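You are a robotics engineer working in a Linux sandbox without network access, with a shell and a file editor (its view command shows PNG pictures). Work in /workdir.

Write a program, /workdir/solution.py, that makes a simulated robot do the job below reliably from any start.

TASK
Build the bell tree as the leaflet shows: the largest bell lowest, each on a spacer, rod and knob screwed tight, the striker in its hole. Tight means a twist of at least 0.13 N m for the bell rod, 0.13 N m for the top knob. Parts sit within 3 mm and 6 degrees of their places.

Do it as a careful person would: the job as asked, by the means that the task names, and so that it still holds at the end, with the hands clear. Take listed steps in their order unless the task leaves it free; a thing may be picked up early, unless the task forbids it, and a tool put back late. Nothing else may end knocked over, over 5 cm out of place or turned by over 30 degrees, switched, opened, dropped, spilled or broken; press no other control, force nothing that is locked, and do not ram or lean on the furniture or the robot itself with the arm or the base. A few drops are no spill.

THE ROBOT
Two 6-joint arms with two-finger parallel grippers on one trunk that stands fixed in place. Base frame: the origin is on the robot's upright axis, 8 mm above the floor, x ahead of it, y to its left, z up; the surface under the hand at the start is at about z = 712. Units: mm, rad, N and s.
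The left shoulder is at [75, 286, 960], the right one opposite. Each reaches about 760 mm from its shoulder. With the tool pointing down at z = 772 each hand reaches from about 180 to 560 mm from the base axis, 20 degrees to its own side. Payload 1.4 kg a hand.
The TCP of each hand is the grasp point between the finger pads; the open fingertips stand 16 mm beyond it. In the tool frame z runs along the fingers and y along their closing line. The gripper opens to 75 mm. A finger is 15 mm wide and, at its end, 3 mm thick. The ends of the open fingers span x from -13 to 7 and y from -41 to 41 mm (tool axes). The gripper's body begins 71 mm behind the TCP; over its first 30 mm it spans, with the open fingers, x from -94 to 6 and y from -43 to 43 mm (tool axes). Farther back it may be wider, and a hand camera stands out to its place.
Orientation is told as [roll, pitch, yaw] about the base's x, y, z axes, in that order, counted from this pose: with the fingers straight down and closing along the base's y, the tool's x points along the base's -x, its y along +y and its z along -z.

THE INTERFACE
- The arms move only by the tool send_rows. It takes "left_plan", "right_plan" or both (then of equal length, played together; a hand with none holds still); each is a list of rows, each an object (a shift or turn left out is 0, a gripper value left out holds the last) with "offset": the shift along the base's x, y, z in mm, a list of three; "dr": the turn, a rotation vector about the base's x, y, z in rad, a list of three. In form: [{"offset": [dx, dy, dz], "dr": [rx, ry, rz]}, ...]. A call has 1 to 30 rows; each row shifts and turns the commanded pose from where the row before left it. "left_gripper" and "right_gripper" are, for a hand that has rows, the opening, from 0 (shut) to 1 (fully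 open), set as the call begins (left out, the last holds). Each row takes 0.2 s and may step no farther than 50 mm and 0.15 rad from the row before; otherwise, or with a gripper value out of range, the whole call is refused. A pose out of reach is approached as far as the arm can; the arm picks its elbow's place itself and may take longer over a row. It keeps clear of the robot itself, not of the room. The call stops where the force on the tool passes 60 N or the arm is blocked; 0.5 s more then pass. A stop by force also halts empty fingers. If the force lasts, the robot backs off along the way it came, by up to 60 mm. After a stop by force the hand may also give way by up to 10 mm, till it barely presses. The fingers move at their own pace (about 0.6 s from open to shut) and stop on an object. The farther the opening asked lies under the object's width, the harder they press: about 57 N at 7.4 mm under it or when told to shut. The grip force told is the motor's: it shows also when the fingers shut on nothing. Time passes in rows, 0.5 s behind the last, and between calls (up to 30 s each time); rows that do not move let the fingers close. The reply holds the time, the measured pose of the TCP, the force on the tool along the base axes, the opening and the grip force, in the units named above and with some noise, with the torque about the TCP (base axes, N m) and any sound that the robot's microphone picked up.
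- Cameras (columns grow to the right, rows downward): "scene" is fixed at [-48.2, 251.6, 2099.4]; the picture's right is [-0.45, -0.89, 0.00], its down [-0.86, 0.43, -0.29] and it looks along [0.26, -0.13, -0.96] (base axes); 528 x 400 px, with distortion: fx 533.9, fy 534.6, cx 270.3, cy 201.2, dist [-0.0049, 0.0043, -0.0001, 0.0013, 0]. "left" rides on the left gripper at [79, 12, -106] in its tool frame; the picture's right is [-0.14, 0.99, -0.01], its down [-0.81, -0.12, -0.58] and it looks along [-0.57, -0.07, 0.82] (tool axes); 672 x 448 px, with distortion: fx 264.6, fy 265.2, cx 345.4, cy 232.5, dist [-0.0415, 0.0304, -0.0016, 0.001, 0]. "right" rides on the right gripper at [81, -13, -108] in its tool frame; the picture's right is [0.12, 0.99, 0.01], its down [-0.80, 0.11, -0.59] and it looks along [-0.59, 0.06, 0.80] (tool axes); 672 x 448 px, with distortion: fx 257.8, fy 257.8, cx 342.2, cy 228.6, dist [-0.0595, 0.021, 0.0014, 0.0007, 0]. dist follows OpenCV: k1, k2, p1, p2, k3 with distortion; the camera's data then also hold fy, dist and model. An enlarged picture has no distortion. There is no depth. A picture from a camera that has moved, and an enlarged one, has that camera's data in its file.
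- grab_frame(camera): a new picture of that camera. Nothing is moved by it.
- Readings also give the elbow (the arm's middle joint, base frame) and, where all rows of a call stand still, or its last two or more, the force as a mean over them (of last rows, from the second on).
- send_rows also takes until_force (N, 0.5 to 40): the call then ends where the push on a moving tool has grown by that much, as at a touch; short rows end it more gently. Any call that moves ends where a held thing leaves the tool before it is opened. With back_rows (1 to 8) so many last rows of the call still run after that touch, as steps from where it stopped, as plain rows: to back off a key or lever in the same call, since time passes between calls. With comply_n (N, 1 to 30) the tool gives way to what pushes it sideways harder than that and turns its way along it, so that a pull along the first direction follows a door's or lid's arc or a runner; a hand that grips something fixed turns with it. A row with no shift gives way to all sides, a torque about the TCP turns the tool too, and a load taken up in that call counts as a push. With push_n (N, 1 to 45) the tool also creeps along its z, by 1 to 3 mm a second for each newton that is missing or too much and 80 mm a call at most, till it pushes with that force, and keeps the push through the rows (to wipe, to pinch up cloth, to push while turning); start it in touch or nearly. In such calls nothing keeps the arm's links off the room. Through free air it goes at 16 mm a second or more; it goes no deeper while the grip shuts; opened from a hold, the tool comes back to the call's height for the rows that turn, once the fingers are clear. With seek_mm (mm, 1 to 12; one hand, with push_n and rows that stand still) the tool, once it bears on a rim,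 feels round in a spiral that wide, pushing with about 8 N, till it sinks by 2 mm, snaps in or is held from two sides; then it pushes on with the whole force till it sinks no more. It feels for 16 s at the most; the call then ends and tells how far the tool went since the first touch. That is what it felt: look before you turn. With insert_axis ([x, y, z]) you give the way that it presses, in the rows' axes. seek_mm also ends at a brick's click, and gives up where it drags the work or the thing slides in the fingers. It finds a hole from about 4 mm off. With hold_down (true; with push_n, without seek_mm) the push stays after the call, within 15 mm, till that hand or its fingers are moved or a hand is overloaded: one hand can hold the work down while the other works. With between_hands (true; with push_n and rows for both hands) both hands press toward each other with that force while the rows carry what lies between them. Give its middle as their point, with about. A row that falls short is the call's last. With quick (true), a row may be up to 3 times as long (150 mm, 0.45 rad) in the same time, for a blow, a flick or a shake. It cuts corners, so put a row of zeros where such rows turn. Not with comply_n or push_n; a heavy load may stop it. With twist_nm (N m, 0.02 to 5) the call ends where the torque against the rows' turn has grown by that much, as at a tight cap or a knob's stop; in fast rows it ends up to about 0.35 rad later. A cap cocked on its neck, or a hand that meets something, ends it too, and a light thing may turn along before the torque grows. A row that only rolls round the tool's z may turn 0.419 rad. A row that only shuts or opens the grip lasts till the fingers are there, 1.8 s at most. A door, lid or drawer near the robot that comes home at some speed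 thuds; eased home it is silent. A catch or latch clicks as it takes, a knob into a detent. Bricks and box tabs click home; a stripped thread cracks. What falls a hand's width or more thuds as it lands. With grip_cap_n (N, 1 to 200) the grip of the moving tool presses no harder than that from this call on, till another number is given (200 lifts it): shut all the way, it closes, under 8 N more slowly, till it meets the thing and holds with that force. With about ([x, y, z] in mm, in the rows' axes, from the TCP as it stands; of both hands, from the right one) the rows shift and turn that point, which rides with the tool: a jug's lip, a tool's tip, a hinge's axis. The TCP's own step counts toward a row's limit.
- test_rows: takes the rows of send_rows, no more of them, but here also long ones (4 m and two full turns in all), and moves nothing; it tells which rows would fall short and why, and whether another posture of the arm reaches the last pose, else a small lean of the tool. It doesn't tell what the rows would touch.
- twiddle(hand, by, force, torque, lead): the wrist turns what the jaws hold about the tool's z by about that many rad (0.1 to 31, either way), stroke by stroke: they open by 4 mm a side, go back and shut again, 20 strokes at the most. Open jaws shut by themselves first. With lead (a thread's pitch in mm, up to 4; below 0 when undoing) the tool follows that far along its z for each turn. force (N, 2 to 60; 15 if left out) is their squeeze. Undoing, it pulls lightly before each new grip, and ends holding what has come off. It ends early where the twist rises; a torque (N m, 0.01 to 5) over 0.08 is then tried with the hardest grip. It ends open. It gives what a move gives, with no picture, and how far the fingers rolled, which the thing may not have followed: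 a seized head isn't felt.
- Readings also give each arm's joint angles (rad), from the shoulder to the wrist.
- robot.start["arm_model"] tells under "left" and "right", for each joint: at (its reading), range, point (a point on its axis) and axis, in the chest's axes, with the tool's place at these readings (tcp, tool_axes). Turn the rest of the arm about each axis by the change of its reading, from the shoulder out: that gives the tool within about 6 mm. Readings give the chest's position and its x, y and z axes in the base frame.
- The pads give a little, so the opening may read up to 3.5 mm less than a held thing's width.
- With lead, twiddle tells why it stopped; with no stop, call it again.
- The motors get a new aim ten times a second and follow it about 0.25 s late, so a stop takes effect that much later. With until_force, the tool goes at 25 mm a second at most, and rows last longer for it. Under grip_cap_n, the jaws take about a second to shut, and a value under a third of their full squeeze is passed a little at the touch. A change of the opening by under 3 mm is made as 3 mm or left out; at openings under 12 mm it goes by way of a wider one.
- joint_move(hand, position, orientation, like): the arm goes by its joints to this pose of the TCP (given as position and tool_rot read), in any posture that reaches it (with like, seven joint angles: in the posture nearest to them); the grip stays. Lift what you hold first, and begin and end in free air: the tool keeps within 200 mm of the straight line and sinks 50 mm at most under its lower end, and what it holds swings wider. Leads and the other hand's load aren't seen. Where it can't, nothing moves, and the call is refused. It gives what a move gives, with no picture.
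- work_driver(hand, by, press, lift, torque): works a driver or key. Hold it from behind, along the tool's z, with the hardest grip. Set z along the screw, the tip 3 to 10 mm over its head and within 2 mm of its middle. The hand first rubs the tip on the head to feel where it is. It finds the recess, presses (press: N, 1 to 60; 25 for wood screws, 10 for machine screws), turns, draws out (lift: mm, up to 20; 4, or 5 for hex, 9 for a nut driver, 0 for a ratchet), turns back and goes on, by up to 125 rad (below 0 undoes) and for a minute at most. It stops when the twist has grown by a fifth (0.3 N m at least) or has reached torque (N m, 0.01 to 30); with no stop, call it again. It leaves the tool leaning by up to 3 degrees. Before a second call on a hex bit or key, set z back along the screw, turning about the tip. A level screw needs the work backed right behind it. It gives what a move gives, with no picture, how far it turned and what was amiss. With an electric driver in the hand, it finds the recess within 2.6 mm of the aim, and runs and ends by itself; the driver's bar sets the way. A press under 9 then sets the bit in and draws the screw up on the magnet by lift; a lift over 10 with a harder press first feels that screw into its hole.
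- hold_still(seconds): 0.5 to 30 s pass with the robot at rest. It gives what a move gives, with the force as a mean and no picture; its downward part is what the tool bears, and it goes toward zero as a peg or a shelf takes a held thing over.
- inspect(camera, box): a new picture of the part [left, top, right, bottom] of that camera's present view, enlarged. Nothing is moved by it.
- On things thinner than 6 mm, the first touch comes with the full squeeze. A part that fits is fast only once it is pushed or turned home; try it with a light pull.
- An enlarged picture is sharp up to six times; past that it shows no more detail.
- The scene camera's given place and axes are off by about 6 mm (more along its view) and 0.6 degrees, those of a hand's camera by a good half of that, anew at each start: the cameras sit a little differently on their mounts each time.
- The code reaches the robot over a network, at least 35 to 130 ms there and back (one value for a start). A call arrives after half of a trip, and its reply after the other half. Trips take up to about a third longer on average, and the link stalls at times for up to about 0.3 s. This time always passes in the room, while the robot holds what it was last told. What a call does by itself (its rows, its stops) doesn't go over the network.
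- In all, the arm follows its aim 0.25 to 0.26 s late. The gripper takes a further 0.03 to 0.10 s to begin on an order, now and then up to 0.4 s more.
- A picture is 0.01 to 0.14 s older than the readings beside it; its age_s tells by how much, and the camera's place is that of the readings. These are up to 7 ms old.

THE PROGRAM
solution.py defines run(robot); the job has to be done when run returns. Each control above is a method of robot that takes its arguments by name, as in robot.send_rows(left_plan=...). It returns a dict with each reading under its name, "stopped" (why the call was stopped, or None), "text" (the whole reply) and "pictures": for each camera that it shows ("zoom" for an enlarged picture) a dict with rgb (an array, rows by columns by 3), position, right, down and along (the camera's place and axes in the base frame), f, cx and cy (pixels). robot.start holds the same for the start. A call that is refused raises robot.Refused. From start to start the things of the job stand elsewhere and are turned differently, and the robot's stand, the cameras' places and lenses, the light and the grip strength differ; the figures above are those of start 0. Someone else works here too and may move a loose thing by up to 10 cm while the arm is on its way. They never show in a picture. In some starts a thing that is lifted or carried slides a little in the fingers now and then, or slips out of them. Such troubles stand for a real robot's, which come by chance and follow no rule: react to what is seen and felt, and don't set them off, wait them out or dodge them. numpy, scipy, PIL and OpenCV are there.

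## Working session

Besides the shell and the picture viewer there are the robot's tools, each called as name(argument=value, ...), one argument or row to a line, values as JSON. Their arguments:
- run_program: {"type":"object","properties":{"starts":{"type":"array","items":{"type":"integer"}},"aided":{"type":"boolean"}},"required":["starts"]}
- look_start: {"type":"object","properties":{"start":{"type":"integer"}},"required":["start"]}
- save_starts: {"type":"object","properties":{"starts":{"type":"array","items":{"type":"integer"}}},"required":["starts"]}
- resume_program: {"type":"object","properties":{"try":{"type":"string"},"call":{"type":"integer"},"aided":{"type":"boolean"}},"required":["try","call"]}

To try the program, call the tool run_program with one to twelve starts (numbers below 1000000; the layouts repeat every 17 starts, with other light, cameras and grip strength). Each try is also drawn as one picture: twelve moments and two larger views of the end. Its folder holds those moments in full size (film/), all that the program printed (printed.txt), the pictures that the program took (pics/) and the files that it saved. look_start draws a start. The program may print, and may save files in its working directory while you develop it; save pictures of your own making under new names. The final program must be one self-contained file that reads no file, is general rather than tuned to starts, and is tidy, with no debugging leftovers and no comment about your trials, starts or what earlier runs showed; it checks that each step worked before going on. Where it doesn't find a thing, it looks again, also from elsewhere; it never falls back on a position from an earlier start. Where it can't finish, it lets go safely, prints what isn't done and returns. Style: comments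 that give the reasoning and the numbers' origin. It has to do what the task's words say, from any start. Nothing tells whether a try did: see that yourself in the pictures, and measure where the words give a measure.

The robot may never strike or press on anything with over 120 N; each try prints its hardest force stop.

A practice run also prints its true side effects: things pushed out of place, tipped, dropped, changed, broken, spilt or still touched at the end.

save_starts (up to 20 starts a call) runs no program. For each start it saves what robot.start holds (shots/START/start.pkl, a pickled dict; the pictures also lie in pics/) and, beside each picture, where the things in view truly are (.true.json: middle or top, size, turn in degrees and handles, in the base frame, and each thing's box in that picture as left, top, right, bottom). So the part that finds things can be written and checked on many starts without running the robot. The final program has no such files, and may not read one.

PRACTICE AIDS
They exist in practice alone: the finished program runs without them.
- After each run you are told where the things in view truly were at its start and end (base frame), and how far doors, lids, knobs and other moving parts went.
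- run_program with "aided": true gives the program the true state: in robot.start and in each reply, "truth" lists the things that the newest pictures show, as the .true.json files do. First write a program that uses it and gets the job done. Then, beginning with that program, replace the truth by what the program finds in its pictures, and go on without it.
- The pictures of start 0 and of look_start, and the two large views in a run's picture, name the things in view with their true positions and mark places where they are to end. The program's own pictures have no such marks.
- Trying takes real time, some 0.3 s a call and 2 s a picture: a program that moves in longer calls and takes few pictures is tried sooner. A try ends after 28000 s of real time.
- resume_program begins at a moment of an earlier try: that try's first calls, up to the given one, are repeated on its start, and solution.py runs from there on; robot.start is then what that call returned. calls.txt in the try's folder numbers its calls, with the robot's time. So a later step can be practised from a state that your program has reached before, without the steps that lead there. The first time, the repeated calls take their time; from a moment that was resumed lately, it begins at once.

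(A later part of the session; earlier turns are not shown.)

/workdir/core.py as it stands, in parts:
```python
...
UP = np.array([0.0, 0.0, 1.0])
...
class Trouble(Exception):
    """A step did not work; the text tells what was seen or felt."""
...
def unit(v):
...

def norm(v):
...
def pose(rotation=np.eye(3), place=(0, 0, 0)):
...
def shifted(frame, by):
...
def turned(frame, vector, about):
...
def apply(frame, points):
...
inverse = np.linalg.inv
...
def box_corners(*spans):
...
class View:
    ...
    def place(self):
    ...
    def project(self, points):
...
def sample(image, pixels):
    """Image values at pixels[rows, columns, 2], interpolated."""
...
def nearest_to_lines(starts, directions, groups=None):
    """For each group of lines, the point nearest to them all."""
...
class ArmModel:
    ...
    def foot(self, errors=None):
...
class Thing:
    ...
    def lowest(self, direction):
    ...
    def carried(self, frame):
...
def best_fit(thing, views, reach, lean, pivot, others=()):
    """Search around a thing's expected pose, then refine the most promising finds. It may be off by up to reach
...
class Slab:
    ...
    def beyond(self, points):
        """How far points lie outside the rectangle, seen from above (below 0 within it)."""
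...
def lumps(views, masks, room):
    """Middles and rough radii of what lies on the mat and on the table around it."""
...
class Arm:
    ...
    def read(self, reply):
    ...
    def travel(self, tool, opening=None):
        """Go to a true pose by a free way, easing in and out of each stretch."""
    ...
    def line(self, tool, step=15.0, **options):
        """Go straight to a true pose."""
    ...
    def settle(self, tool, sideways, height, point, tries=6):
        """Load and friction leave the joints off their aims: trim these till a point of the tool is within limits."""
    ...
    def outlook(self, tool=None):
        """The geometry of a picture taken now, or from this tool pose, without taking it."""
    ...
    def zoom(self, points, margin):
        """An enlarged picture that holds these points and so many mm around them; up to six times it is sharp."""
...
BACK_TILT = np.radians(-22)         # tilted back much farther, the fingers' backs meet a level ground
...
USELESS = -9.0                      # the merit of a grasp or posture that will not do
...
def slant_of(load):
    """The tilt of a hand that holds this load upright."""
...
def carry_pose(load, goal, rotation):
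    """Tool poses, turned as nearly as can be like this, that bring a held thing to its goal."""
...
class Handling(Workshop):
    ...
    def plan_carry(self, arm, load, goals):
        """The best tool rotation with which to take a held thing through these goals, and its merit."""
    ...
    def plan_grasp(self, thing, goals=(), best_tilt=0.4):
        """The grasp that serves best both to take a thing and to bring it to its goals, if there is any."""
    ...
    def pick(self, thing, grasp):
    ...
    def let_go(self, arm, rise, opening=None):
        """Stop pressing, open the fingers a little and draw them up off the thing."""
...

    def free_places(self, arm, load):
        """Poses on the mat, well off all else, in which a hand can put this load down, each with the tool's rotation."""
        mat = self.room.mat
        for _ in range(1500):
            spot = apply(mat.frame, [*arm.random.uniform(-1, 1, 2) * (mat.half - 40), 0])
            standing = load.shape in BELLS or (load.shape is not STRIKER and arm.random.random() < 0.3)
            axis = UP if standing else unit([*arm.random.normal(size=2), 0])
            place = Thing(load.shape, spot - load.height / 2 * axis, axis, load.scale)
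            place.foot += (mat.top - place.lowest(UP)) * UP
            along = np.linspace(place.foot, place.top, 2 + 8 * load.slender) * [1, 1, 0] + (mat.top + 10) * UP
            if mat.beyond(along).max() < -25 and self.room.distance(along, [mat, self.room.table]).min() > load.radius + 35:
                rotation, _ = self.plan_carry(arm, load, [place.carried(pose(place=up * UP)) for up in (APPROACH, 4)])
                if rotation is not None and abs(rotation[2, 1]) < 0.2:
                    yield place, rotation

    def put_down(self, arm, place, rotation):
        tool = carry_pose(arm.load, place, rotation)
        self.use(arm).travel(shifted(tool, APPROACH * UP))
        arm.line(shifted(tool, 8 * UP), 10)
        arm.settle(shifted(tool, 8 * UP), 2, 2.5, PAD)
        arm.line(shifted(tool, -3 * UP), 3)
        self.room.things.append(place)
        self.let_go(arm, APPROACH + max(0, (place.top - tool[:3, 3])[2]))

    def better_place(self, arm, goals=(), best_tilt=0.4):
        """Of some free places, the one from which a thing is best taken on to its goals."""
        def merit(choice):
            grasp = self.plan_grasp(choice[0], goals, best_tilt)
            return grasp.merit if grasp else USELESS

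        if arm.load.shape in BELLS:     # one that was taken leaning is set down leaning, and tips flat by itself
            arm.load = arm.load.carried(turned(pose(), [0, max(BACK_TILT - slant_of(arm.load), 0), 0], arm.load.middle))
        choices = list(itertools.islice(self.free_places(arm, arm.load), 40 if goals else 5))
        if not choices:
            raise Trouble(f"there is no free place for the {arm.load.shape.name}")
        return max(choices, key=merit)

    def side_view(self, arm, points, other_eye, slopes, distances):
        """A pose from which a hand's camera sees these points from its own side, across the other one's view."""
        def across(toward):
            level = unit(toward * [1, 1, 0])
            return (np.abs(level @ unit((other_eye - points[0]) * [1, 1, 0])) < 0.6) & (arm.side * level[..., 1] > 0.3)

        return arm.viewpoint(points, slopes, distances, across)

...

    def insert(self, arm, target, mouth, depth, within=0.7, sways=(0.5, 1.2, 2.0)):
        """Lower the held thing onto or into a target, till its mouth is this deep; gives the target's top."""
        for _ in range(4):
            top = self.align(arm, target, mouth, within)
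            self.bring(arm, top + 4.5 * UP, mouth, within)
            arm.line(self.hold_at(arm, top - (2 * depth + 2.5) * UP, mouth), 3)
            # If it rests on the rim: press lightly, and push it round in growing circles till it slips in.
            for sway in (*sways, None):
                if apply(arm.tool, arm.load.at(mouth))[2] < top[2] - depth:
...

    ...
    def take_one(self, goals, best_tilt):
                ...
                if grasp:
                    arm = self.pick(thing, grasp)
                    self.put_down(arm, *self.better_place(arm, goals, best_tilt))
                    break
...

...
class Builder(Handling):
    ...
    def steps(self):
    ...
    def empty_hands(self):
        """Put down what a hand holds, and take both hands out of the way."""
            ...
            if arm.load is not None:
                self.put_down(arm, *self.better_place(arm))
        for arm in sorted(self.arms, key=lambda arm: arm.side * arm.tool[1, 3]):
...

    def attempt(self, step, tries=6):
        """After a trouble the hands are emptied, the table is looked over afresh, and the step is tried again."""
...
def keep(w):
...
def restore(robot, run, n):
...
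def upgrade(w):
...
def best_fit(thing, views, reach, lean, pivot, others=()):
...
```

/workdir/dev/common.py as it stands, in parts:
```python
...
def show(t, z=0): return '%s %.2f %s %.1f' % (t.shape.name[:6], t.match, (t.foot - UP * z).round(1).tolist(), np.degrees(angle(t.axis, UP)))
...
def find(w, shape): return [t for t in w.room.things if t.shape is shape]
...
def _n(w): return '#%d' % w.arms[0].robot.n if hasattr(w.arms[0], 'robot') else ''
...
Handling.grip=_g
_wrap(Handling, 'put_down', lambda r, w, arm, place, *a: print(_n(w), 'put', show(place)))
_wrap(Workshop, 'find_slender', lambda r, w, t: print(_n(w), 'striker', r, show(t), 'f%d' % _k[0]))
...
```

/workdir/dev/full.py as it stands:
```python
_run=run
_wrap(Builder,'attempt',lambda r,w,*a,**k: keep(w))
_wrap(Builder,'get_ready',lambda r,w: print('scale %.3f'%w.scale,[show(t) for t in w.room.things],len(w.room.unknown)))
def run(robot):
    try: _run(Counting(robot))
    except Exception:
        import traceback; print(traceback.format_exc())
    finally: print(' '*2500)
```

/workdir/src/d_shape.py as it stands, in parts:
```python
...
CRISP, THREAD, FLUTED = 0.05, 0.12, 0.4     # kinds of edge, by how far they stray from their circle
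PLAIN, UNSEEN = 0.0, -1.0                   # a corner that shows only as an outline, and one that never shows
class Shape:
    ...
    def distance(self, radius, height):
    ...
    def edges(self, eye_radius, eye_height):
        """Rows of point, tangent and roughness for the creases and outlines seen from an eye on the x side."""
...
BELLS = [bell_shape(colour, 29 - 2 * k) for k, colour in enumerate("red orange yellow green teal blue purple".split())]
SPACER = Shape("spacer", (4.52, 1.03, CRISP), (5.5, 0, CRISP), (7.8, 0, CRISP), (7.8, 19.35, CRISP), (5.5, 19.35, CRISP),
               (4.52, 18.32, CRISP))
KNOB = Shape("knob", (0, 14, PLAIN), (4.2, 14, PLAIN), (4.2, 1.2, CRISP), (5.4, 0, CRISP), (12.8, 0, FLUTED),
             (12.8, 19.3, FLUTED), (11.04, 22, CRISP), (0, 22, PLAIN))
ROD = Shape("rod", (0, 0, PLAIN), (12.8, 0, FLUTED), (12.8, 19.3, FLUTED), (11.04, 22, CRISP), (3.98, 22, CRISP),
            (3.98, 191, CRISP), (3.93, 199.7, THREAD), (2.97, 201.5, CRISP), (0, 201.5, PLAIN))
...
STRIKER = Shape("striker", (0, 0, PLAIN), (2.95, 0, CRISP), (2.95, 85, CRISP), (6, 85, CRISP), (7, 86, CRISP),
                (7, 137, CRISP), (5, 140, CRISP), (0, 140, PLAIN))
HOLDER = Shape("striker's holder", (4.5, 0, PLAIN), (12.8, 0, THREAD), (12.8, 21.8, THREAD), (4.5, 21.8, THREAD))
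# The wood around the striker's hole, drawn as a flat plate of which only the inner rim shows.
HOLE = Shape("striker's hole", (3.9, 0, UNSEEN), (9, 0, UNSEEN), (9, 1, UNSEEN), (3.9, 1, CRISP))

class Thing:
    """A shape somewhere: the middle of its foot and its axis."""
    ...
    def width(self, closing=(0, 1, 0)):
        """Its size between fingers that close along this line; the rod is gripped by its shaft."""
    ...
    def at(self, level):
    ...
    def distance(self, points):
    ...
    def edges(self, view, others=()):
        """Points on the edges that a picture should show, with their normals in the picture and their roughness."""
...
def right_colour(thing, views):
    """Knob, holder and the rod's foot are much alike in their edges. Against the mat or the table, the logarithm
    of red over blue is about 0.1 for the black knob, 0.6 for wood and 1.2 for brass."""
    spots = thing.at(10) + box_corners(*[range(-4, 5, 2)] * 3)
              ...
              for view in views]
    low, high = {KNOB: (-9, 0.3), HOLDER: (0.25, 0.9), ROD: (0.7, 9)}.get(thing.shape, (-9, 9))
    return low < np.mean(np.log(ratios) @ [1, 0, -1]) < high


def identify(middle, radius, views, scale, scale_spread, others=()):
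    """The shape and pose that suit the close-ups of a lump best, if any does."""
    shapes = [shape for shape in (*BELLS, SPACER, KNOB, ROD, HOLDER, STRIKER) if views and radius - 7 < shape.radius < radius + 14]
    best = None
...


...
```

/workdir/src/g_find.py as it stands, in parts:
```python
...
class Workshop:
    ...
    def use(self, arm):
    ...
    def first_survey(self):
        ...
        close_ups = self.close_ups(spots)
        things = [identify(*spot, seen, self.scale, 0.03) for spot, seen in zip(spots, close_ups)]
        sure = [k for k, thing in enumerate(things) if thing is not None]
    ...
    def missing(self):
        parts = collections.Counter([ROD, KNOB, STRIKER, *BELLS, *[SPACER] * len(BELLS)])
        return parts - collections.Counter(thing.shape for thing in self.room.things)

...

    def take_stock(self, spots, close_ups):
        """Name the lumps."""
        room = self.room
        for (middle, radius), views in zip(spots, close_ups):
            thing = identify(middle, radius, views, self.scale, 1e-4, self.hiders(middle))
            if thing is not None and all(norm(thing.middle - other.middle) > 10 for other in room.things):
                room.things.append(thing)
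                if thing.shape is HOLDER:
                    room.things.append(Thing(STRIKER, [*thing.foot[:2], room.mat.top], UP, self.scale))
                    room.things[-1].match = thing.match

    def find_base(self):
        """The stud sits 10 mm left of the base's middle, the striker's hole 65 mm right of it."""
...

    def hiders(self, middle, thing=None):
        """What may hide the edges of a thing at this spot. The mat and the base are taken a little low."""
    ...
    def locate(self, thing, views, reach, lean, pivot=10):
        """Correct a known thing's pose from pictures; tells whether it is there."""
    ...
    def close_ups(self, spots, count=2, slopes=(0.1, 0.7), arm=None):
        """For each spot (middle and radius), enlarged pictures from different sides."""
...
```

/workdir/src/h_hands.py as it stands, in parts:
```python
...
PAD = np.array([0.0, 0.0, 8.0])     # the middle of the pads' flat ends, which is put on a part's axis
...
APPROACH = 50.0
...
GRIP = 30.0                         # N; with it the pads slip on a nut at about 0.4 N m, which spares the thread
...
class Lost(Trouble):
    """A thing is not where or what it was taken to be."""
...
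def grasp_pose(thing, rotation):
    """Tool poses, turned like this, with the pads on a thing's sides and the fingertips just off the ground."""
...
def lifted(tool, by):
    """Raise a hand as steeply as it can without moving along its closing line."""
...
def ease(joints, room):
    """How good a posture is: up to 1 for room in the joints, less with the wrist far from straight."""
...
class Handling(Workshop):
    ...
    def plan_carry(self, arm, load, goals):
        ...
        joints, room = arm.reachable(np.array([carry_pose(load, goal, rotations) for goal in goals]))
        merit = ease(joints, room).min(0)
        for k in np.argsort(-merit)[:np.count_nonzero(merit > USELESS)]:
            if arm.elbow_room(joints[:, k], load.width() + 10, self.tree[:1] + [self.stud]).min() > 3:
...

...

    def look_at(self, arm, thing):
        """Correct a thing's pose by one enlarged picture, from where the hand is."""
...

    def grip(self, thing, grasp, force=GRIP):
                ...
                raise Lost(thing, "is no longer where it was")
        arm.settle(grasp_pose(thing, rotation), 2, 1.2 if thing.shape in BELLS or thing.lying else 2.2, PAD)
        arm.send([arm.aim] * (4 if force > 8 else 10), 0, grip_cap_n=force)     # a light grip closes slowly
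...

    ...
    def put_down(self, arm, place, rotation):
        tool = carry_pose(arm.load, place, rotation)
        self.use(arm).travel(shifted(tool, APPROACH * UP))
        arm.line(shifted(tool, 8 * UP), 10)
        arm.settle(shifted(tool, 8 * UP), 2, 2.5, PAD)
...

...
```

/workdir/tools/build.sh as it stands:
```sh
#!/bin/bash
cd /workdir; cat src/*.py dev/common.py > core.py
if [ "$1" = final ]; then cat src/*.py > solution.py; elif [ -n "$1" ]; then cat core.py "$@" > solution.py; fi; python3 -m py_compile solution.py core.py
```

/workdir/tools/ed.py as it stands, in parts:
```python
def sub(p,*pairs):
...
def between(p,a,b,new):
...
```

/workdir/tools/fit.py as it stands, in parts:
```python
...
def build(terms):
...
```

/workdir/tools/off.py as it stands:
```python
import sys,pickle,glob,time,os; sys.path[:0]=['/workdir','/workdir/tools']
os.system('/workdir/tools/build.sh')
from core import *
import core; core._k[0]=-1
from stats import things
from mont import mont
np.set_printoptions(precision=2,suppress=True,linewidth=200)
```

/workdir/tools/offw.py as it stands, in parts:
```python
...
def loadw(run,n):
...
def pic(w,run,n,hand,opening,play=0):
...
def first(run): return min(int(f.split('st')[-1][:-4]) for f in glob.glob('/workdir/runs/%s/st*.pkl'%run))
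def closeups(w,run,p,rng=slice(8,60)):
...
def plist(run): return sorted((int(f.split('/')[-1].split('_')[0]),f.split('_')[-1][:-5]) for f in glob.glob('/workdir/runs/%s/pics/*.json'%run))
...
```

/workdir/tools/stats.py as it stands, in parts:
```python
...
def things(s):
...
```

View /workdir/my/a.png

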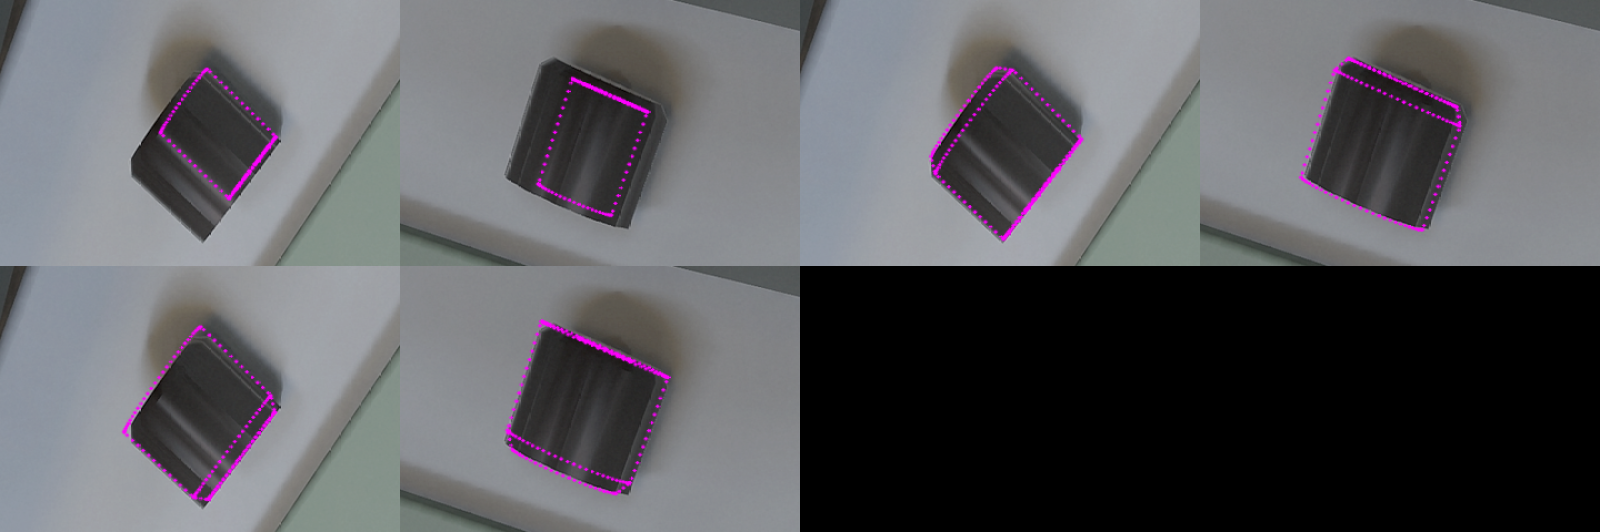

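```bash
cd /workdir && cat tools/ed.py && cat > tools/p.py <<'E'
from ed import *
import re
d='/workdir/src/d_shape.py'; g='/workdir/src/g_find.py'; h='/workdir/src/h_hands.py'; i='/workdir/src/i_build.py'
s=open(d).read().replace('FLUTED','VAGUE'); open(d,'w').write(s)
sub(d,'CRISP, THREAD, VAGUE = 0.05, 0.12, 0.4     # kinds of edge, by how far they stray from their circle',
      'CRISP, THREAD, VAGUE = 0.05, 0.12, 0.4      # how far an edge strays from its circle; vague are fluted and rounded ones',
 '(3.9, 0, UNSEEN), (9, 0, UNSEEN), (9, 1, UNSEEN), (3.9, 1, CRISP))','(3.85, 0, UNSEEN), (9, 0, UNSEEN), (9, 1, UNSEEN), (3.85, 1, VAGUE))\nPARTS = collections.Counter([*BELLS, *[SPACER] * len(BELLS), KNOB, ROD, HOLDER, STRIKER])',
 '''"""Knob, holder and the rod's foot are much alike in their edges. Against the mat or the table, the logarithm
    of red over blue is about 0.1 for the black knob, 0.6 for wood and 1.2 for brass."""''',
 '''"""Knob, holder, the rod's foot and a lying spacer are much alike in their edges. Against the mat or the table,
    the logarithm of red over blue is about 0.1 for the black knob, 0.6 for wood and 1.2 for brass."""''',
 'low, high = {KNOB: (-9, 0.3), HOLDER: (0.25, 0.9), ROD: (0.7, 9)}.get(thing.shape, (-9, 9))',
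 'limits = {KNOB: (-9, 0.3), HOLDER: (0.25, 0.9), ROD: (0.7, 9), SPACER: (0.25 if thing.lying else -9, 9)}\n    low, high = limits.get(thing.shape, (-9, 9))',
 'def identify(middle, radius, views, scale, scale_spread, others=()):','def identify(middle, radius, views, shapes, scale, scale_spread, others=()):',
 'for shape in (*BELLS, SPACER, KNOB, ROD, HOLDER, STRIKER) if views','for shape in shapes if views')
sub(g,'identify(*spot, seen, self.scale, 0.03)','identify(*spot, seen, PARTS, self.scale, 0.03)',
'''        parts = collections.Counter([ROD, KNOB, STRIKER, *BELLS, *[SPACER] * len(BELLS)])
        return parts - ''','''        return PARTS - ''')
between(g,'    def take_stock','    def find_base','''    def take_stock(self, spots, close_ups):
        """Name the lumps. Where more of them look like a part than the set has, the best ones count."""
        room = self.room
        found = [identify(*spot, views, self.missing(), self.scale, 1e-4, self.hiders(spot[0])) for spot, views in zip(spots, close_ups)]
        for thing in sorted(filter(None, found), key=lambda thing: -thing.match):
            if thing.shape in self.missing() and all(norm(thing.middle - other.middle) > 10 for other in room.things):
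                room.things.append(thing)
                if thing.shape is HOLDER and STRIKER in self.missing():
                    room.things.append(Thing(STRIKER, [*thing.foot[:2], room.mat.top], UP, self.scale))
                    room.things[-1].match = thing.match

''')
between(h,'    def look_at','        arm.settle(grasp_pose','''    def behind_beam(self, arm, tool, thing):
        """Close to the robot, its beam comes between the hand's camera and the fingertips."""
        sight = np.linspace(arm.outlook(tool).place, thing.middle, 40)
        return (self.room.beam.distance(sight) < np.linspace(2, thing.radius + 4, 40)).any()

    def look_at(self, arm, thing):
        """Correct a thing's pose by one enlarged picture, from where the hand is."""
        pivot = np.clip((apply(arm.tool, PAD) - thing.foot) @ thing.axis, 10, thing.height - 9)
        view = arm.zoom([thing.at(max(pivot - 80, 0)), thing.at(pivot + 10)], thing.radius + 8)
        lean = 0.1 if thing.lying else {ROD: 0.004, SPACER: 0.004}.get(thing.shape, 0.02)
        return self.locate(thing, [view], 9, lean, pivot)

    def grip(self, thing, grasp, force=GRIP):
        """Close the fingers on a thing, looking at it again at each stage of the way down."""
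        _, arm, way, rotation, opening = grasp
        thing.foot, thing.axis, width = way.foot, way.axis, way.width(rotation[:, 1])
        heights = [3 * APPROACH] * (thing.shape is ROD and not thing.lying) + [APPROACH, 0]
        if (self.behind_beam(arm, lifted(grasp_pose(thing, rotation), APPROACH), thing)
                and not self.locate(thing, self.close_ups([(thing.at(10), thing.radius)], arm=arm)[0], 9, 0.1)):
            raise Lost(thing, "is no longer where it was")
        for height in heights:
            tool = lifted(grasp_pose(thing, rotation), height)
            if height == heights[0]:
                self.use(arm).travel(tool, opening)
            else:
                arm.line(lifted(tool, 24))
                arm.settle(lifted(tool, 24), (opening - width) / 4, 8, PAD)
                arm.line(tool, 6)
            if not (self.behind_beam(arm, tool, thing) or self.look_at(arm, thing)):
                arm.line(lifted(tool, heights[0] - height))
                raise Lost(thing, "is no longer where it was")
''')
sub(h,'''        merit = ease(joints, room).min(0)
        for k in np.argsort''','''        merit = ease(joints, room).min(0) - 5 * np.abs(rotations[:, 2, 1])      # the closing line should be level
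        for k in np.argsort''',
'''        self.use(arm).travel(shifted(tool, APPROACH * UP))
        arm.line(shifted(tool, 8 * UP), 10)''','''        self.use(arm).travel(shifted(tool, (APPROACH + 100 * (place.slender and place.lying)) * UP))
        arm.line(shifted(tool, 8 * UP), 10)''')
E
cd tools && python3 p.py && cd .. && tools/build.sh dev/full.py
```

```text
def sub(p,*pairs):
    p='/workdir/'+p; s=open(p).read()
    for a,b in zip(pairs[::2],pairs[1::2]):
        assert s.count(a)==1,(p,s.count(a),a[:80]); s=s.replace(a,b)
    open(p,'w').write(s)
def between(p,a,b,new):
    p='/workdir/'+p; s=open(p).read(); i=s.index(a); j=s.index(b,i) if b else len(s); open(p,'w').write(s[:i]+new+s[j:])Traceback (most recent call last):
  File "/workdir/tools/p.py", line 5, in <module>
    sub(d,'CRISP, THREAD, VAGUE = 0.05, 0.12, 0.4     # kinds of edge, by how far they stray from their circle',
    ~~~^^^^^^^^^^^^^^^^^^^^^^^^^^^^^^^^^^^^^^^^^^^^^^^^^^^^^^^^^^^^^^^^^^^^^^^^^^^^^^^^^^^^^^^^^^^^^^^^^^^^^^^^^
          'CRISP, THREAD, VAGUE = 0.05, 0.12, 0.4      # how far an edge strays from its circle; vague are fluted and rounded ones',
          ^^^^^^^^^^^^^^^^^^^^^^^^^^^^^^^^^^^^^^^^^^^^^^^^^^^^^^^^^^^^^^^^^^^^^^^^^^^^^^^^^^^^^^^^^^^^^^^^^^^^^^^^^^^^^^^^^^^^^^^^^^
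    ...<7 lines>...
     'def identify(middle, radius, views, scale, scale_spread, others=()):','def identify(middle, radius, views, shapes, scale, scale_spread, others=()):',
     ^^^^^^^^^^^^^^^^^^^^^^^^^^^^^^^^^^^^^^^^^^^^^^^^^^^^^^^^^^^^^^^^^^^^^^^^^^^^^^^^^^^^^^^^^^^^^^^^^^^^^^^^^^^^^^^^^^^^^^^^^^^^^^^^^^^^^^^^^^^^^^^^^^^^^^
     'for shape in (*BELLS, SPACER, KNOB, ROD, HOLDER, STRIKER) if views','for shape in shapes if views')
     ^^^^^^^^^^^^^^^^^^^^^^^^^^^^^^^^^^^^^^^^^^^^^^^^^^^^^^^^^^^^^^^^^^^^^^^^^^^^^^^^^^^^^^^^^^^^^^^^^^^^
  File "/workdir/tools/ed.py", line 2, in sub
    p='/workdir/'+p; s=open(p).read()
                       ~~~~^^^
FileNotFoundError: [Errno 2] No such file or directory: '/workdir//workdir/src/d_shape.py'
```

```bash
cd /workdir && sed -i "s#p='/workdir/'+p;#p=p if p[0]=='/' else '/workdir/'+p;#" tools/ed.py && cat >> tools/p.py <<'E'
between(h,'    def free_places','    def side_view','''    def free_places(self, arm, load):
        """Poses on the mat, well off all else, in which a hand can put this load down, each with the tool's pose."""
        mat = self.room.mat
        for _ in range(1500):
            spot = apply(mat.frame, [*arm.random.uniform(-1, 1, 2) * (mat.half - 40), 0])
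            standing = load.shape in BELLS or (load.shape is not STRIKER and arm.random.random() < 0.3)
            axis = UP if standing else unit([*arm.random.normal(size=2), 0])
            place = Thing(load.shape, spot - load.height / 2 * axis, axis, load.scale)
            place.foot += (mat.top - place.lowest(UP)) * UP
            along = np.linspace(place.foot, place.top, 2 + 8 * load.slender) * [1, 1, 0] + (mat.top + 10) * UP
            if mat.beyond(along).max() < -25 and self.room.distance(along, [mat, self.room.table]).min() > load.radius + 35:
                rotation, _ = self.plan_carry(arm, load, [place.carried(pose(place=up * UP)) for up in (APPROACH, 4)])
                if rotation is not None and abs(rotation[2, 1]) < 0.2:
                    yield place, carry_pose(load, place, rotation)

    def put_down(self, arm, goals=(), best_tilt=0.4):
        """Put the load down at a free place: of some, the one from which it is best taken on to its goals."""
        def merit(choice):
            grasp = self.plan_grasp(choice[0], goals, best_tilt)
            return grasp.merit if grasp else USELESS

        load = arm.load
        # What the hand cannot tilt back far enough for is set down leaning, and turns flat between the pads.
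        if load.shape in (*BELLS, STRIKER):
            short = BACK_TILT + np.pi / 2 * (load.shape is STRIKER) - slant_of(load)
            load = load.carried(turned(pose(), [0, max(short, 0), 0], PAD if load.slender else load.middle))
        choices = list(itertools.islice(self.free_places(arm, load), 40 if goals else 5))
        if not choices:
            raise Trouble(f"there is no free place for the {load.shape.name}")
        place, tool = max(choices, key=merit)
        self.use(arm).travel(shifted(tool, (APPROACH + place.lowest(UP) - arm.load.carried(tool).lowest(UP)) * UP))
        arm.line(shifted(tool, 8 * UP), 8)
        arm.settle(shifted(tool, 8 * UP), 2, 2.5, PAD)
        arm.line(shifted(tool, -3 * UP), 3)
        self.room.things.append(place)
        self.let_go(arm, APPROACH + max(0, (place.top - tool[:3, 3])[2]))

''')
sub(h,'''                    arm = self.pick(thing, grasp)
                    self.put_down(arm, *self.better_place(arm, goals, best_tilt))''','''                    self.put_down(self.pick(thing, grasp), goals, best_tilt)''',
'''    def insert(self, arm, target, mouth, depth, within=0.7, sways=(0.5, 1.2, 2.0)):''','''    def insert(self, arm, target, mouth, depth, within=0.7, sways=(0.5, 1.2, 2.0)):''',
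'''        for _ in range(4):
            top = self.align''','''        for _ in range(6):
            top = self.align''')
sub(i,'self.put_down(arm, *self.better_place(arm))','self.put_down(arm)')
sub('dev/common.py',"lambda r, w, arm, place, *a: print(_n(w), 'put', show(place))","lambda r, w, arm, *a: print(_n(w), 'put', show(w.room.things[-1]))")
E
cd tools && python3 p.py && cd .. && tools/build.sh dev/full.py && cat > tools/t1.py <<'E'
from offw import *
run='037_start104'
w=loadw(run,770); st=find(w,STRIKER)[0]; goals=[Thing(STRIKER,f,UP,w.scale) for f in (w.hole.top+40*UP,w.hole.top-15*UP)]
g=w.plan_grasp(st,goals,.5); w.room.things.remove(st); load=st.carried(inverse(grasp_pose(st,g.rotation)))
short = BACK_TILT + np.pi / 2 - slant_of(load); load=load.carried(turned(pose(), [0, max(short, 0), 0], PAD)); print(np.degrees(slant_of(load)))
t0=time.time()
for p,tool in itertools.islice(w.free_places(g.arm,load),5):
    g2=w.plan_grasp(p,goals,.5); print(show(p),p.axis,tool[:3,2],g2 and (g2.arm.hand,g2.merit),time.time()-t0)
run='037_start102'
w=loadw(run,822)
m=np.array([179.,43,725]); vs=[pic(w,run,n,'left',2) for n in (958,961)]
t=identify(m,13,vs,PARTS,w.scale,1e-4,w.hiders(m)); print(t and (show(t),t.axis))
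for run in ('027_start71','027_start72'):
  w=loadw(run,first(run))
  for th in find(w,SPACER):
    if th.lying:
        vs=closeups(w,run,th.middle)[:2]; spots = th.at(10) + box_corners(*[range(-4, 5, 2)] * 3)
        print([np.log((np.median(sample(v.rgb, v.project(spots)[None]), (0, 1))+4)/(np.median(v.rgb,(0,1))+4))@[1,0,-1] for v in vs])
E
python3 tools/t1.py
```

```text
68.0
('knob 0.77 [191.4, 39.3, 727.3] 91.4', array([-0.99,  0.13, -0.02]))
[np.float64(0.5746381920586128), np.float64(0.6377970854767805)]
[np.float64(0.6266894147201585), np.float64(0.5040841289630524)]
```

```bash
cd /workdir && sed -i 's/for up in (APPROACH, 4)\])/for up in (APPROACH, 8)])/' src/h_hands.py && tools/build.sh dev/full.py && sed -i '/^run=.037_start102/,$d' tools/t1.py && python3 tools/t1.py
```

```text
68.0
strike 0.00 [330.1, -24.8, 741.4] 90.0 [-0.09 -1.    0.  ] [-0.    0.38 -0.93] ('right', np.float64(3.5275403026860066)) 0.1480567455291748
strike 0.00 [286.5, -87.4, 741.4] 90.0 [ 0.72 -0.7   0.  ] [-0.28  0.24 -0.93] ('right', np.float64(3.982020117743429)) 0.26439762115478516
strike 0.00 [322.3, -245.4, 741.4] 90.0 [0.09 1.   0.  ] [ 0.11 -0.39 -0.92] ('right', np.float64(3.414848184806003)) 0.4068269729614258
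strike 0.00 [272.4, -201.1, 741.4] 90.0 [0.82 0.57 0.  ] [-0.27 -0.26 -0.93] ('right', np.float64(3.8803857059447933)) 0.4933013916015625
strike 0.00 [295.2, -278.8, 741.4] 90.0 [0.92 0.39 0.  ] [-0.36 -0.12 -0.93] ('right', np.float64(3.8655417758864803)) 0.5749657154083252
```

```bash
cd /workdir && cat > dev/res.py <<'E'
def run(robot):
    w,robot=restore(robot,RUN,N); upgrade(w)
    try:
        before(w)
        for _,s in w.steps()[len(w.tree)+1:]:
            w.attempt(s,4); keep(w)
        w.empty_hands()
    except Exception:
        import traceback; print(traceback.format_exc())
    print(' '*2500)
E
cat > tools/res.sh <<'E'
#!/bin/bash
# res.sh RUN N [file with def before(w)]
cd /workdir; printf "RUN,N='$1',$2\ndef before(w): pass\n" > dev/_cfg.py; tools/build.sh dev/_cfg.py $3 dev/res.py
E
chmod +x tools/res.sh; tools/res.sh 037_start102 822
```

```text
(no output)
```

resume_program(
  try="037_start102",
  call=822,
)

```text
start 102: the program ran to its end; ended at 2341 s after 352 calls; force stops 0; side effects: none; picture: runs/038_start102/film.png
truly, at the start (base frame, mm): wooden spacer middle [400.0, -337.0, 735.0], turned 26.0 degrees; red banded bell middle [398.0, 272.0, 735.0], turned -94.0 degrees; wooden spacer middle [464.0, -205.0, 735.0], turned 94.0 degrees; orange banded bell middle [227.0, 220.0, 735.0], turned 5.0 degrees; wooden spacer middle [271.0, -290.0, 735.0], turned 55.0 degrees; yellow banded bell middle [501.0, 424.0, 721.0], turned 139.0 degrees; wooden spacer middle [219.0, -346.0, 735.0], turned -160.0 degrees; green banded bell middle [240.0, 70.0, 735.0], turned 165.0 degrees; wooden spacer middle [490.0, -86.0, 735.0], turned 108.0 degrees; teal banded bell middle [560.0, 137.0, 721.0], turned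 -21.0 degrees; wooden spacer middle [302.0, -205.0, 735.0], turned -177.0 degrees; blue banded bell middle [385.0, 422.0, 728.0], turned -179.0 degrees; wooden spacer middle [294.0, -90.0, 735.0], turned -145.0 degrees; purple banded bell middle [571.0, 371.0, 721.0], turned 101.0 degrees; bell striker middle [445.0, -297.0, 792.0], turned -94.0 degrees; bell rod middle [447.0, -147.0, 822.0], turned -145.0 degrees
truly, at the end (base frame, mm): wooden spacer middle [408.0, -4.0, 848.0], turned 69.0 degrees; red banded bell middle [408.0, -4.0, 783.0], turned -132.0 degrees; wooden spacer middle [408.0, -4.0, 870.0], turned 122.0 degrees; orange banded bell middle [408.0, -4.0, 806.0], turned -91.0 degrees; wooden spacer middle [408.0, -5.0, 779.0], turned 40.0 degrees; yellow banded bell middle [408.0, -4.0, 829.0], turned 35.0 degrees; wooden spacer middle [408.0, -4.0, 916.0], turned -91.0 degrees; green banded bell middle [408.0, -4.0, 852.0], turned -120.0 degrees; wooden spacer middle [408.0, -4.0, 893.0], turned 114.0 degrees; teal banded bell middle [408.0, -4.0, 875.0], turned -44.0 degrees; wooden spacer middle [408.0, -4.0, 825.0], turned 168.0 degrees; blue banded bell middle [408.0, -4.0, 897.0], turned 110.0 degrees; wooden spacer middle [408.0, -5.0, 802.0], turned -152.0 degrees; purple banded bell middle [408.0, -4.0, 920.0], turned 50.0 degrees; bell striker middle [402.0, -76.0, 796.0], turned -16.0 degrees; bell rod middle [408.0, -4.0, 845.0], turned -36.0 degrees
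```

```bash
cd /workdir; cut -c1-220 runs/038_start102/printed.txt | head -70
```

```text
#822 grip knob 0.63 [192.2, 39.5, 727.7] 88.8 right merit 0.6 tilt 114 open 36
  held -1.0 [-11.44  -0.     7.45]
#841 put knob 0.00 [349.7, -322.0, 742.8] 90.0
#841 grip knob 0.00 [349.7, -322.0, 742.8] 90.0 right merit 4.3 tilt 50 open 36
  look True knob 0.68 [349.5, -322.6, 742.0] 91.1 f2
  look True knob 0.69 [350.0, -322.6, 740.8] 91.4 f3
  held -1.0 [ 6.31 -0.   15.99]
    l 0.57 0.57 [-0.9  0.8 14.1] 1.7    r 0.45 0.75 [ 2.6 -1.  12.5] 0.0 f8
    l 0.56 0.56 [-2.2  2.2 15.1] 2.2    r 0.45 0.76 [ 1.4  0.6 13.5] 0.0 f13
   aligned [ 0.48 -0.45 13.53] top [-0.57  2.62 -1.18]
   in [-0.37 -0.28 -2.81]
 0.00/1.2 0.05 0.04 0.03 0.01 0.03 -0.00 0.01 0.06 0.00 0.08 0.01 0.06 0.03 -0.01 -0.03 -0.01 0.68 0.02/0.2 -> True
   seated True 0.71 [-0.57 -0.71  0.39] 0.2 f14
== state 905 t 836
#909 striker True strike 0.74 [447.7, -280.5, 727.8] 5.2 f15
#909 grip strike 0.74 [447.7, -280.5, 727.8] 5.2 right merit 4.8 tilt 30 open 25
  held -1.2 [48.12 -0.   89.9 ]
    l 0.90 0.78 [ 3.  -2.8 12. ] 1.9    r 0.87 0.77 [ 0.3  0.2 14.7] 4.7 f21
    l 0.88 0.78 [ 1.6  5.  14.1] 2.7    r 0.82 0.77 [ 1.   2.9 18.1] 0.3 f25
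    l 0.90 0.78 [-0.1 -0.8 14.4] 2.8    r 0.85 0.77 [-1.5 -1.1 17.9] 1.0 f29
    l 0.91 0.78 [ 2.  -0.7 13.1] 1.7    r 0.84 0.77 [-0.1  0.6 16.1] 0.1 f33
   aligned [ 0.02  0.68 15.77] top [ 0.93 -1.55 -1.39]
   wiggle 0.35 [-6.93  5.38  1.32]
   wiggle 0.6 [-6.97  5.06  1.23]
    l 0.89 0.78 [-4.1 -3.9 10.5] 2.8    r 0.85 0.77 [-5.5 -3.2 12.7] 1.5 f37
    l 0.90 0.78 [ 2.7 -0.2 11.3] 1.8    r 0.84 0.77 [ 0.8  0.9 14. ] 1.3 f41
    l 0.89 0.77 [ 3.8 -1.2 12.2] 2.1    r 0.84 0.77 [ 2.5 -0.4 13.9] 0.5 f45
    l 0.90 0.77 [ 3.1 -2.3 11.4] 2.0    r 0.85 0.76 [ 1.8 -1.1 12.7] 0.7 f49
    l 0.89 0.78 [ 0.5  1.3 10.5] 2.4    r 0.85 0.77 [ 0.5  0.5 11.2] 0.6 f53
   aligned [ 0.48  1.2  10.59] top [0.4  1.34 1.55]
   wiggle 0.35 [2.28 0.21 3.16]
   wiggle 0.6 [1.87 1.04 2.25]
    l 0.90 0.78 [ 2.3 -1.  13.7] 1.6    r 0.86 0.78 [ 0.8  0.3 15.6] 0.9 f57
   aligned [ 0.81  0.06 15.93] top [ 0.72  0.41 -0.85]
   wiggle 0.35 [-2.32  0.84  2.95]
   wiggle 0.6 [-1.87  0.4   2.97]
    l 0.89 0.77 [-2.6 -3.4 12. ] 2.6    r 0.85 0.77 [-3.8 -3.  13.7] 1.4 f61
    l 0.90 0.78 [ 0.5 -0.  10.9] 2.3    r 0.85 0.77 [-1.1  0.6 13.6] 0.4 f65
    l 0.90 0.78 [ 1.6 -0.5 10.7] 2.2    r 0.83 0.77 [-0.3  0.4 13.7] 0.3 f69
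   aligned [-0.18  0.71 13.36] top [2.76 0.2  0.36]
   in [-0.37  0.49 -4.43]
#1093 striker True strike 0.69 [402.9, -66.9, 734.4] 5.3 f73
#1093 grip strike 0.69 [402.9, -66.9, 734.4] 5.3 right merit 3.4 tilt 10 open 25
#1141 striker True strike 0.66 [401.9, -63.0, 733.0] 5.4 f81
#1141 grip strike 0.66 [401.9, -63.0, 733.0] 5.4 right merit 3.9 tilt 25 open 25
#1172 striker True strike 0.72 [402.3, -62.7, 733.0] 0.2 f87
== state 1172 t 2800
                                                                                                                                                                                                                            
```

```bash
cd /workdir && cat dev/e10.py; ls runs/038_start102 | head -5; ls runs/038_start102/pics | tail -80 | grep json | tr '\n' ' '; sed -n '1050,1175p' runs/038_start102/calls.txt | cut -c1-110 | awk 'NR%1==0' | head -50
```

```text
def run(robot):
    w=Builder(robot); w.raise_hands(); res=[]; first=True
    for arm in w.arms: w.park(arm)
    for arm in w.arms:
        arm.set_opening(56)
        for y in (330,130):
          for yaw,tilt,roll in ((0,-30,0),(0,-15,0),(0,-40,0),(40,-30,0),(-40,-30,0),(90,0,0),(-90,0,0),(90,30,0),(-90,30,0),(70,-25,0),(-70,-25,0),(90,0,35),(-90,0,-35)):
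            R=tool_rotation(*np.radians([yaw,tilt,roll])); aims=[pose(R,(330,arm.side*y,900)),pose(R,(270,arm.side*y,738))]+[pose(R,(x,arm.side*y,738)) for x in 266-4*np.arange(28)]
            rows=[{"offset": (b[:3, 3] - a[:3, 3]).tolist(), "dr": turn_vector(b[:3, :3] @ a[:3, :3].T).tolist()} for a,b in zip([arm.aim]+aims,aims)]
            try: t=robot.test_rows(**{arm.hand+'_plan':rows})['text']
            except robot.Refused as e: t=str(e)
            res.append((arm.hand,y,yaw,tilt,roll,aims,t))
    dump((w,res),'res.pkl'); print(' '*2500)
calls.txt
film
film.png
fit001.jpg
fit002.jpg
1161_zoom.json 1164_zoom.json 1168_zoom.json 1169_zoom.json 1178_zoom.json 1179_zoom.json 1182_zoom.json 1183_zoom.json 1191_zoom.json 1192_zoom.json 1195_zoom.json 1196_zoom.json 1205_zoom.json 1208_zoom.json 1210_zoom.json 1213_zoom.json 1218_zoom.json 1219_zoom.json 1221_zoom.json 1222_zoom.json 1229_zoom.json 1230_zoom.json 1237_zoom.json 1239_zoom.json 883_zoom.json 886_zoom.json 888_zoom.json 905_zoom.json 908_zoom.json 918_zoom.json 919_zoom.json 922_zoom.json 923_zoom.json 969_zoom.json 971_zoom.json 973_zoom.json 976_zoom.json 980_zoom.json 993_zoom.json 994_zoom.json 1050 2137.0 s send_rows
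1051 2137.1 s inspect
1052 2139.1 s inspect
1053 2141.8 s send_rows
1054 2142.8 s send_rows
1055 2143.7 s send_rows
1056 2143.8 s inspect
1057 2145.9 s inspect
1058 2148.8 s send_rows
1059 2149.8 s send_rows
1060 2150.7 s send_rows
1061 2151.7 s send_rows
1062 2152.7 s send_rows
1063 2153.6 s send_rows
1064 2154.6 s send_rows
1065 2156.3 s send_rows
1066 2157.5 s send_rows
1067 2158.4 s send_rows
1068 2159.4 s send_rows
1069 2160.9 s send_rows
1070 2162.8 s send_rows
1071 2162.9 s inspect
1072 2162.9 s inspect
1073 2166.1 s send_rows
1074 2167.8 s send_rows
1075 2169.4 s send_rows
1076 2171.0 s send_rows
1077 2172.5 s send_rows
1078 2174.3 s send_rows
1079 2176.2 s send_rows
1080 2176.2 s inspect
1081 2176.3 s inspect
1082 2180.9 s send_rows
1083 2180.9 s inspect
1084 2181.0 s inspect
1085 2184.0 s send_rows
1086 2185.6 s send_rows
1087 2186.7 s send_rows
1088 2188.8 s send_rows
1089 2194.0 s send_rows
1090 2195.8 s send_rows
1091 2195.8 s inspect
1092 2199.4 s send_rows
1093 2199.5 s inspect
1094 2206.1 s send_rows
1095 2206.2 s inspect
1096 2208.2 s send_rows
1097 2209.9 s send_rows
1098 2210.0 s inspect
1099 2211.6 s send_rows
```

```bash
cd /workdir && cat dev/e9.py | cut -c1-240; python3 tools/mont.py my/a.png 6 290 runs/038_start102/fit0{70..87}.jpg
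```

```text
def run(robot):
    w,robot=restore(robot,'029_start71',778); upgrade(w)
    def tr(): return [(t.get('centre'),t.get('tilt')) for t in robot.truth if 'striker' in t['name']][:1]
    s=w.tree[-1]
    def look():
        ok=w.locate(s,[c.zoom([s.at(20),s.at(95)],14) for c in (arm,arm.other)],10,.06,70); print('  ',ok,'%.2f'%s.match,np.degrees(s.axis@np.column_stack([np.cross(rot[:,1],UP),rot[:,1]])),tr())
    for trial in range(6):
        F=(1,3,10)[trial%3]
        g=w.plan_grasp(s); arm=w.grip(s,g,F) if trial==0 else arm
        if trial:
            tool=grasp_pose(s,rot); arm.line(tool,3); arm.settle(tool,1.5,2,PAD)
            arm.send([arm.aim]*6,0,grip_cap_n=F)
        rot=arm.tool[:3,:3] if trial==0 else rot
        rot=turn_onto(rot[:,1],rot[:,1]*[1,1,0])@rot
        print('closed',F,arm.opening,rot[:,1])
        if trial==0:
            post = w.side_view(arm.other, w.hole.top + np.outer([0, 60], UP), arm.outlook().place, (0.8, 1.3), (280, 420))
            arm.other.travel(post)
        for k in range(5):
            shift=(UP-s.axis)*[1,1,0]*(apply(arm.tool,PAD)-s.foot)[2]
            if norm(shift)<1 and k: break
            tool=pose(rot,apply(arm.tool,PAD)+shift-rot@PAD); arm.line(tool,2); arm.settle(tool,.6,3,PAD)
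            look()
        arm.set_opening(s.width()+2); print('cage',arm.opening); look()
        arm.set_opening(s.width()+12); arm.other.picture(); print('open',tr())
    # fingertip on top
    arm.line(shifted(arm.tool,70*UP),10); arm.set_opening(3)
    tip=FINGERTIP_CORNERS[np.argmin(FINGERTIP_CORNERS@rot[2])]
    at=lambda p: pose(rot,p-rot@tip)
    for trial in range(4):
        look()
        if angle(s.axis,UP)<.03:
            arm.line(at(s.top+[8,8,8]),3);arm.line(at(s.top+[12,12,-6]),3); arm.line(at(s.top+[-1,-1,-6]),3); arm.line(at(s.top+[-1,-1,10]),3); print('pushed'); look()
        arm.line(at(s.top+5*UP),4); arm.settle(at(s.top+5*UP),.7,1.5,tip)
        arm.line(at(s.top-5*UP),2); print('touch',apply(arm.tool,tip)-s.top)
        goal=s.foot+s.height*UP
        arm.line(at(goal-5*UP),1); print('dragged',apply(arm.tool,tip)-goal); look()
        arm.line(at(goal+6*UP),.7); print('lifted',apply(arm.tool,tip)-goal)
    look()
    print(' '*2500)
```

View /workdir/my/a.png

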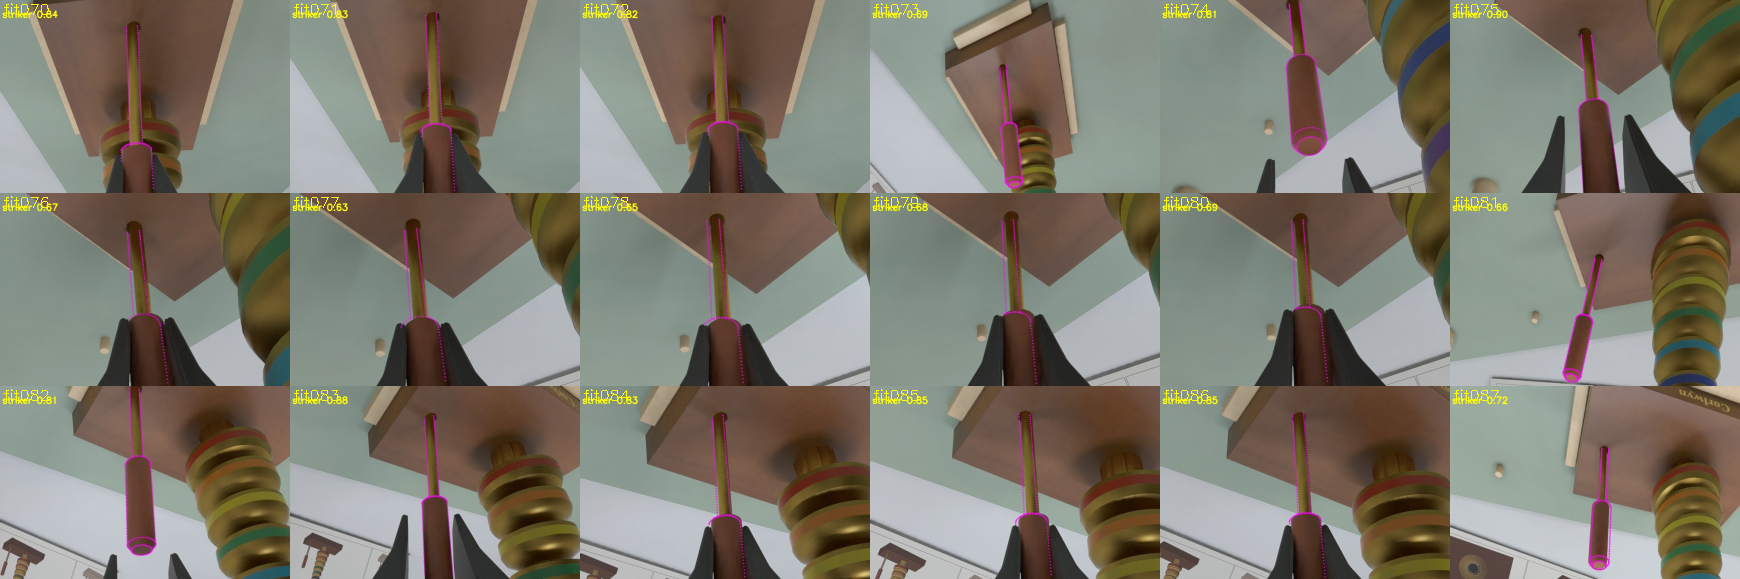

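```bash
cd /workdir && cat > tools/t1.py <<'E'
from offw import *
run='038_start102'
w=loadw(run,905); w.room.things=[t for t in w.room.things if t.shape is not STRIKER]
ns=[n for n,k in plist(run) if n>=993][:26]
for a,b in zip(ns[::2],ns[1::2]):
    vs=[pic(w,run,a,'left',40),pic(w,run,b,'right',12)]
    st=Thing(STRIKER,w.hole.top+[1,0,13],UP,w.scale)
    hs=[best_fit(st,[v],8,.04,0,[]) for v in vs]; ho=[best_fit(w.hole,[v],8,.004,1,[h]) for v,h in zip(vs,hs)]
    # slide each camera so that the hole is at one place; triangulate the tip; lean from the two planes
    hp=[v.place+(h.top-v.place)*(w.hole.top[2]-v.place[2])/(h.top[2]-v.place[2]) for v,h in zip(vs,ho)]
    tip=nearest_to_lines(np.array([v.place-p for v,p in zip(vs,hp)]),unit([h.foot-v.place for v,h in zip(vs,hs)]))[0]
    ax=unit(np.cross(*[np.cross(h.axis,h.middle-v.place) for v,h in zip(vs,hs)])); ax*=np.sign(ax[2])
    T=vs[1].tool
    print(a,'hole L',(hp[0]-w.hole.top)[:2].round(1),'R',(hp[1]-w.hole.top)[:2].round(1),'tip',tip.round(1),'lean',np.degrees(ax[:2]).round(1),'in tool',apply(inverse(T),tip+hp[1]).round(1),np.degrees(vs[1].joints).round(1))
E
python3 tools/t1.py
```

```text
993 hole L [-2.8 -1.5] R [ 0.1 -1.9] tip [ 0.3 -0.9 15.9] lean [-0.5 -0.6] in tool [47.9 -0.6 85.3] [ 27.8  24.2 103.5  34.4 -23.3 -48.8]
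1002 hole L [ 2.1 -2.9] R [1.  1.8] tip [ 1.1  5.3 15.1] lean [-0.2  2.6] in tool [46.8 -0.3 90.1] [ 30.5  27.   97.7  38.9 -19.7 -47.5]
1011 hole L [-0.1 -1.6] R [ 1.2 -1.1] tip [-1.5  0.1 16.4] lean [0.5 2.7] in tool [47.6 -0.5 86.2] [ 29.8  27.   98.2  39.4 -20.2 -48.1]
1016 hole L [-1.5 -0.8] R [ 1.1 -2.9] tip [-0.   0.6 16. ] lean [-0.1  1.6] in tool [48.2 -0.8 83.7] [ 29.3  26.3 100.   37.3 -20.9 -48.3]
1036 hole L [-1.2 -0.5] R [ 1.7 -0.3] tip [-5.4 -2.9 12.5] lean [0.9 2.7] in tool [47.7 -0.6 84.7] [ 29.5  26.2 100.7  36.8 -20.4 -46.3]
1045 hole L [-1.1 -0.4] R [ 2.3 -1.4] tip [ 0.8  0.9 13.9] lean [-0.2  1.1] in tool [47.8 -0.6 84.6] [ 28.8  25.8 101.4  35.  -21.4 -46.8]
1054 hole L [-0.2 -0.7] R [0.7 1.2] tip [ 2.6 -0.5 13.9] lean [-0.2  2. ] in tool [47.6 -0.5 85.6] [ 29.3  26.3 100.3  36.  -20.5 -46.7]
1063 hole L [-1.1 -0.3] R [0.7 0.6] tip [ 1.8 -1.5 13.2] lean [-0.1  1.7] in tool [47.8 -0.6 84.4] [ 29.1  26.1 101.   35.4 -20.7 -46.6]
1072 hole L [ 0.9 -1.2] R [0.4 2.8] tip [ 0.6  1.2 10.5] lean [0.1 2.2] in tool [47.2 -0.4 87.3] [ 29.9  26.6 100.3  35.9 -20.3 -46.2]
1092 hole L [-1.  -0.2] R [ 0.6 -0.1] tip [ 0.8  0.  15.9] lean [-0.3  1.3] in tool [47.9 -0.6 84.1] [ 29.2  25.5 101.4  35.4 -20.9 -46.6]
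1113 hole L [-0.8 -0.1] R [1.5 1.1] tip [-3.7 -2.7 13.5] lean [0.5 2.7] in tool [47.7 -0.6 84.9] [ 29.6  26.3 100.3  37.  -20.4 -46.8]
1117 hole L [-0.5 -0.2] R [2.8 0.2] tip [-1.1  1.  13.1] lean [0.1 1.5] in tool [47.6 -0.6 85.3] [ 29.1  26.2 100.7  35.8 -21.3 -47. ]
1122 hole L [-0.4 -0.3] R [2.9 0.4] tip [-0.2  0.7 13.4] lean [0.1 1.6] in tool [47.6 -0.6 85.6] [ 29.1  26.3 100.5  35.9 -21.1 -46.9]
```

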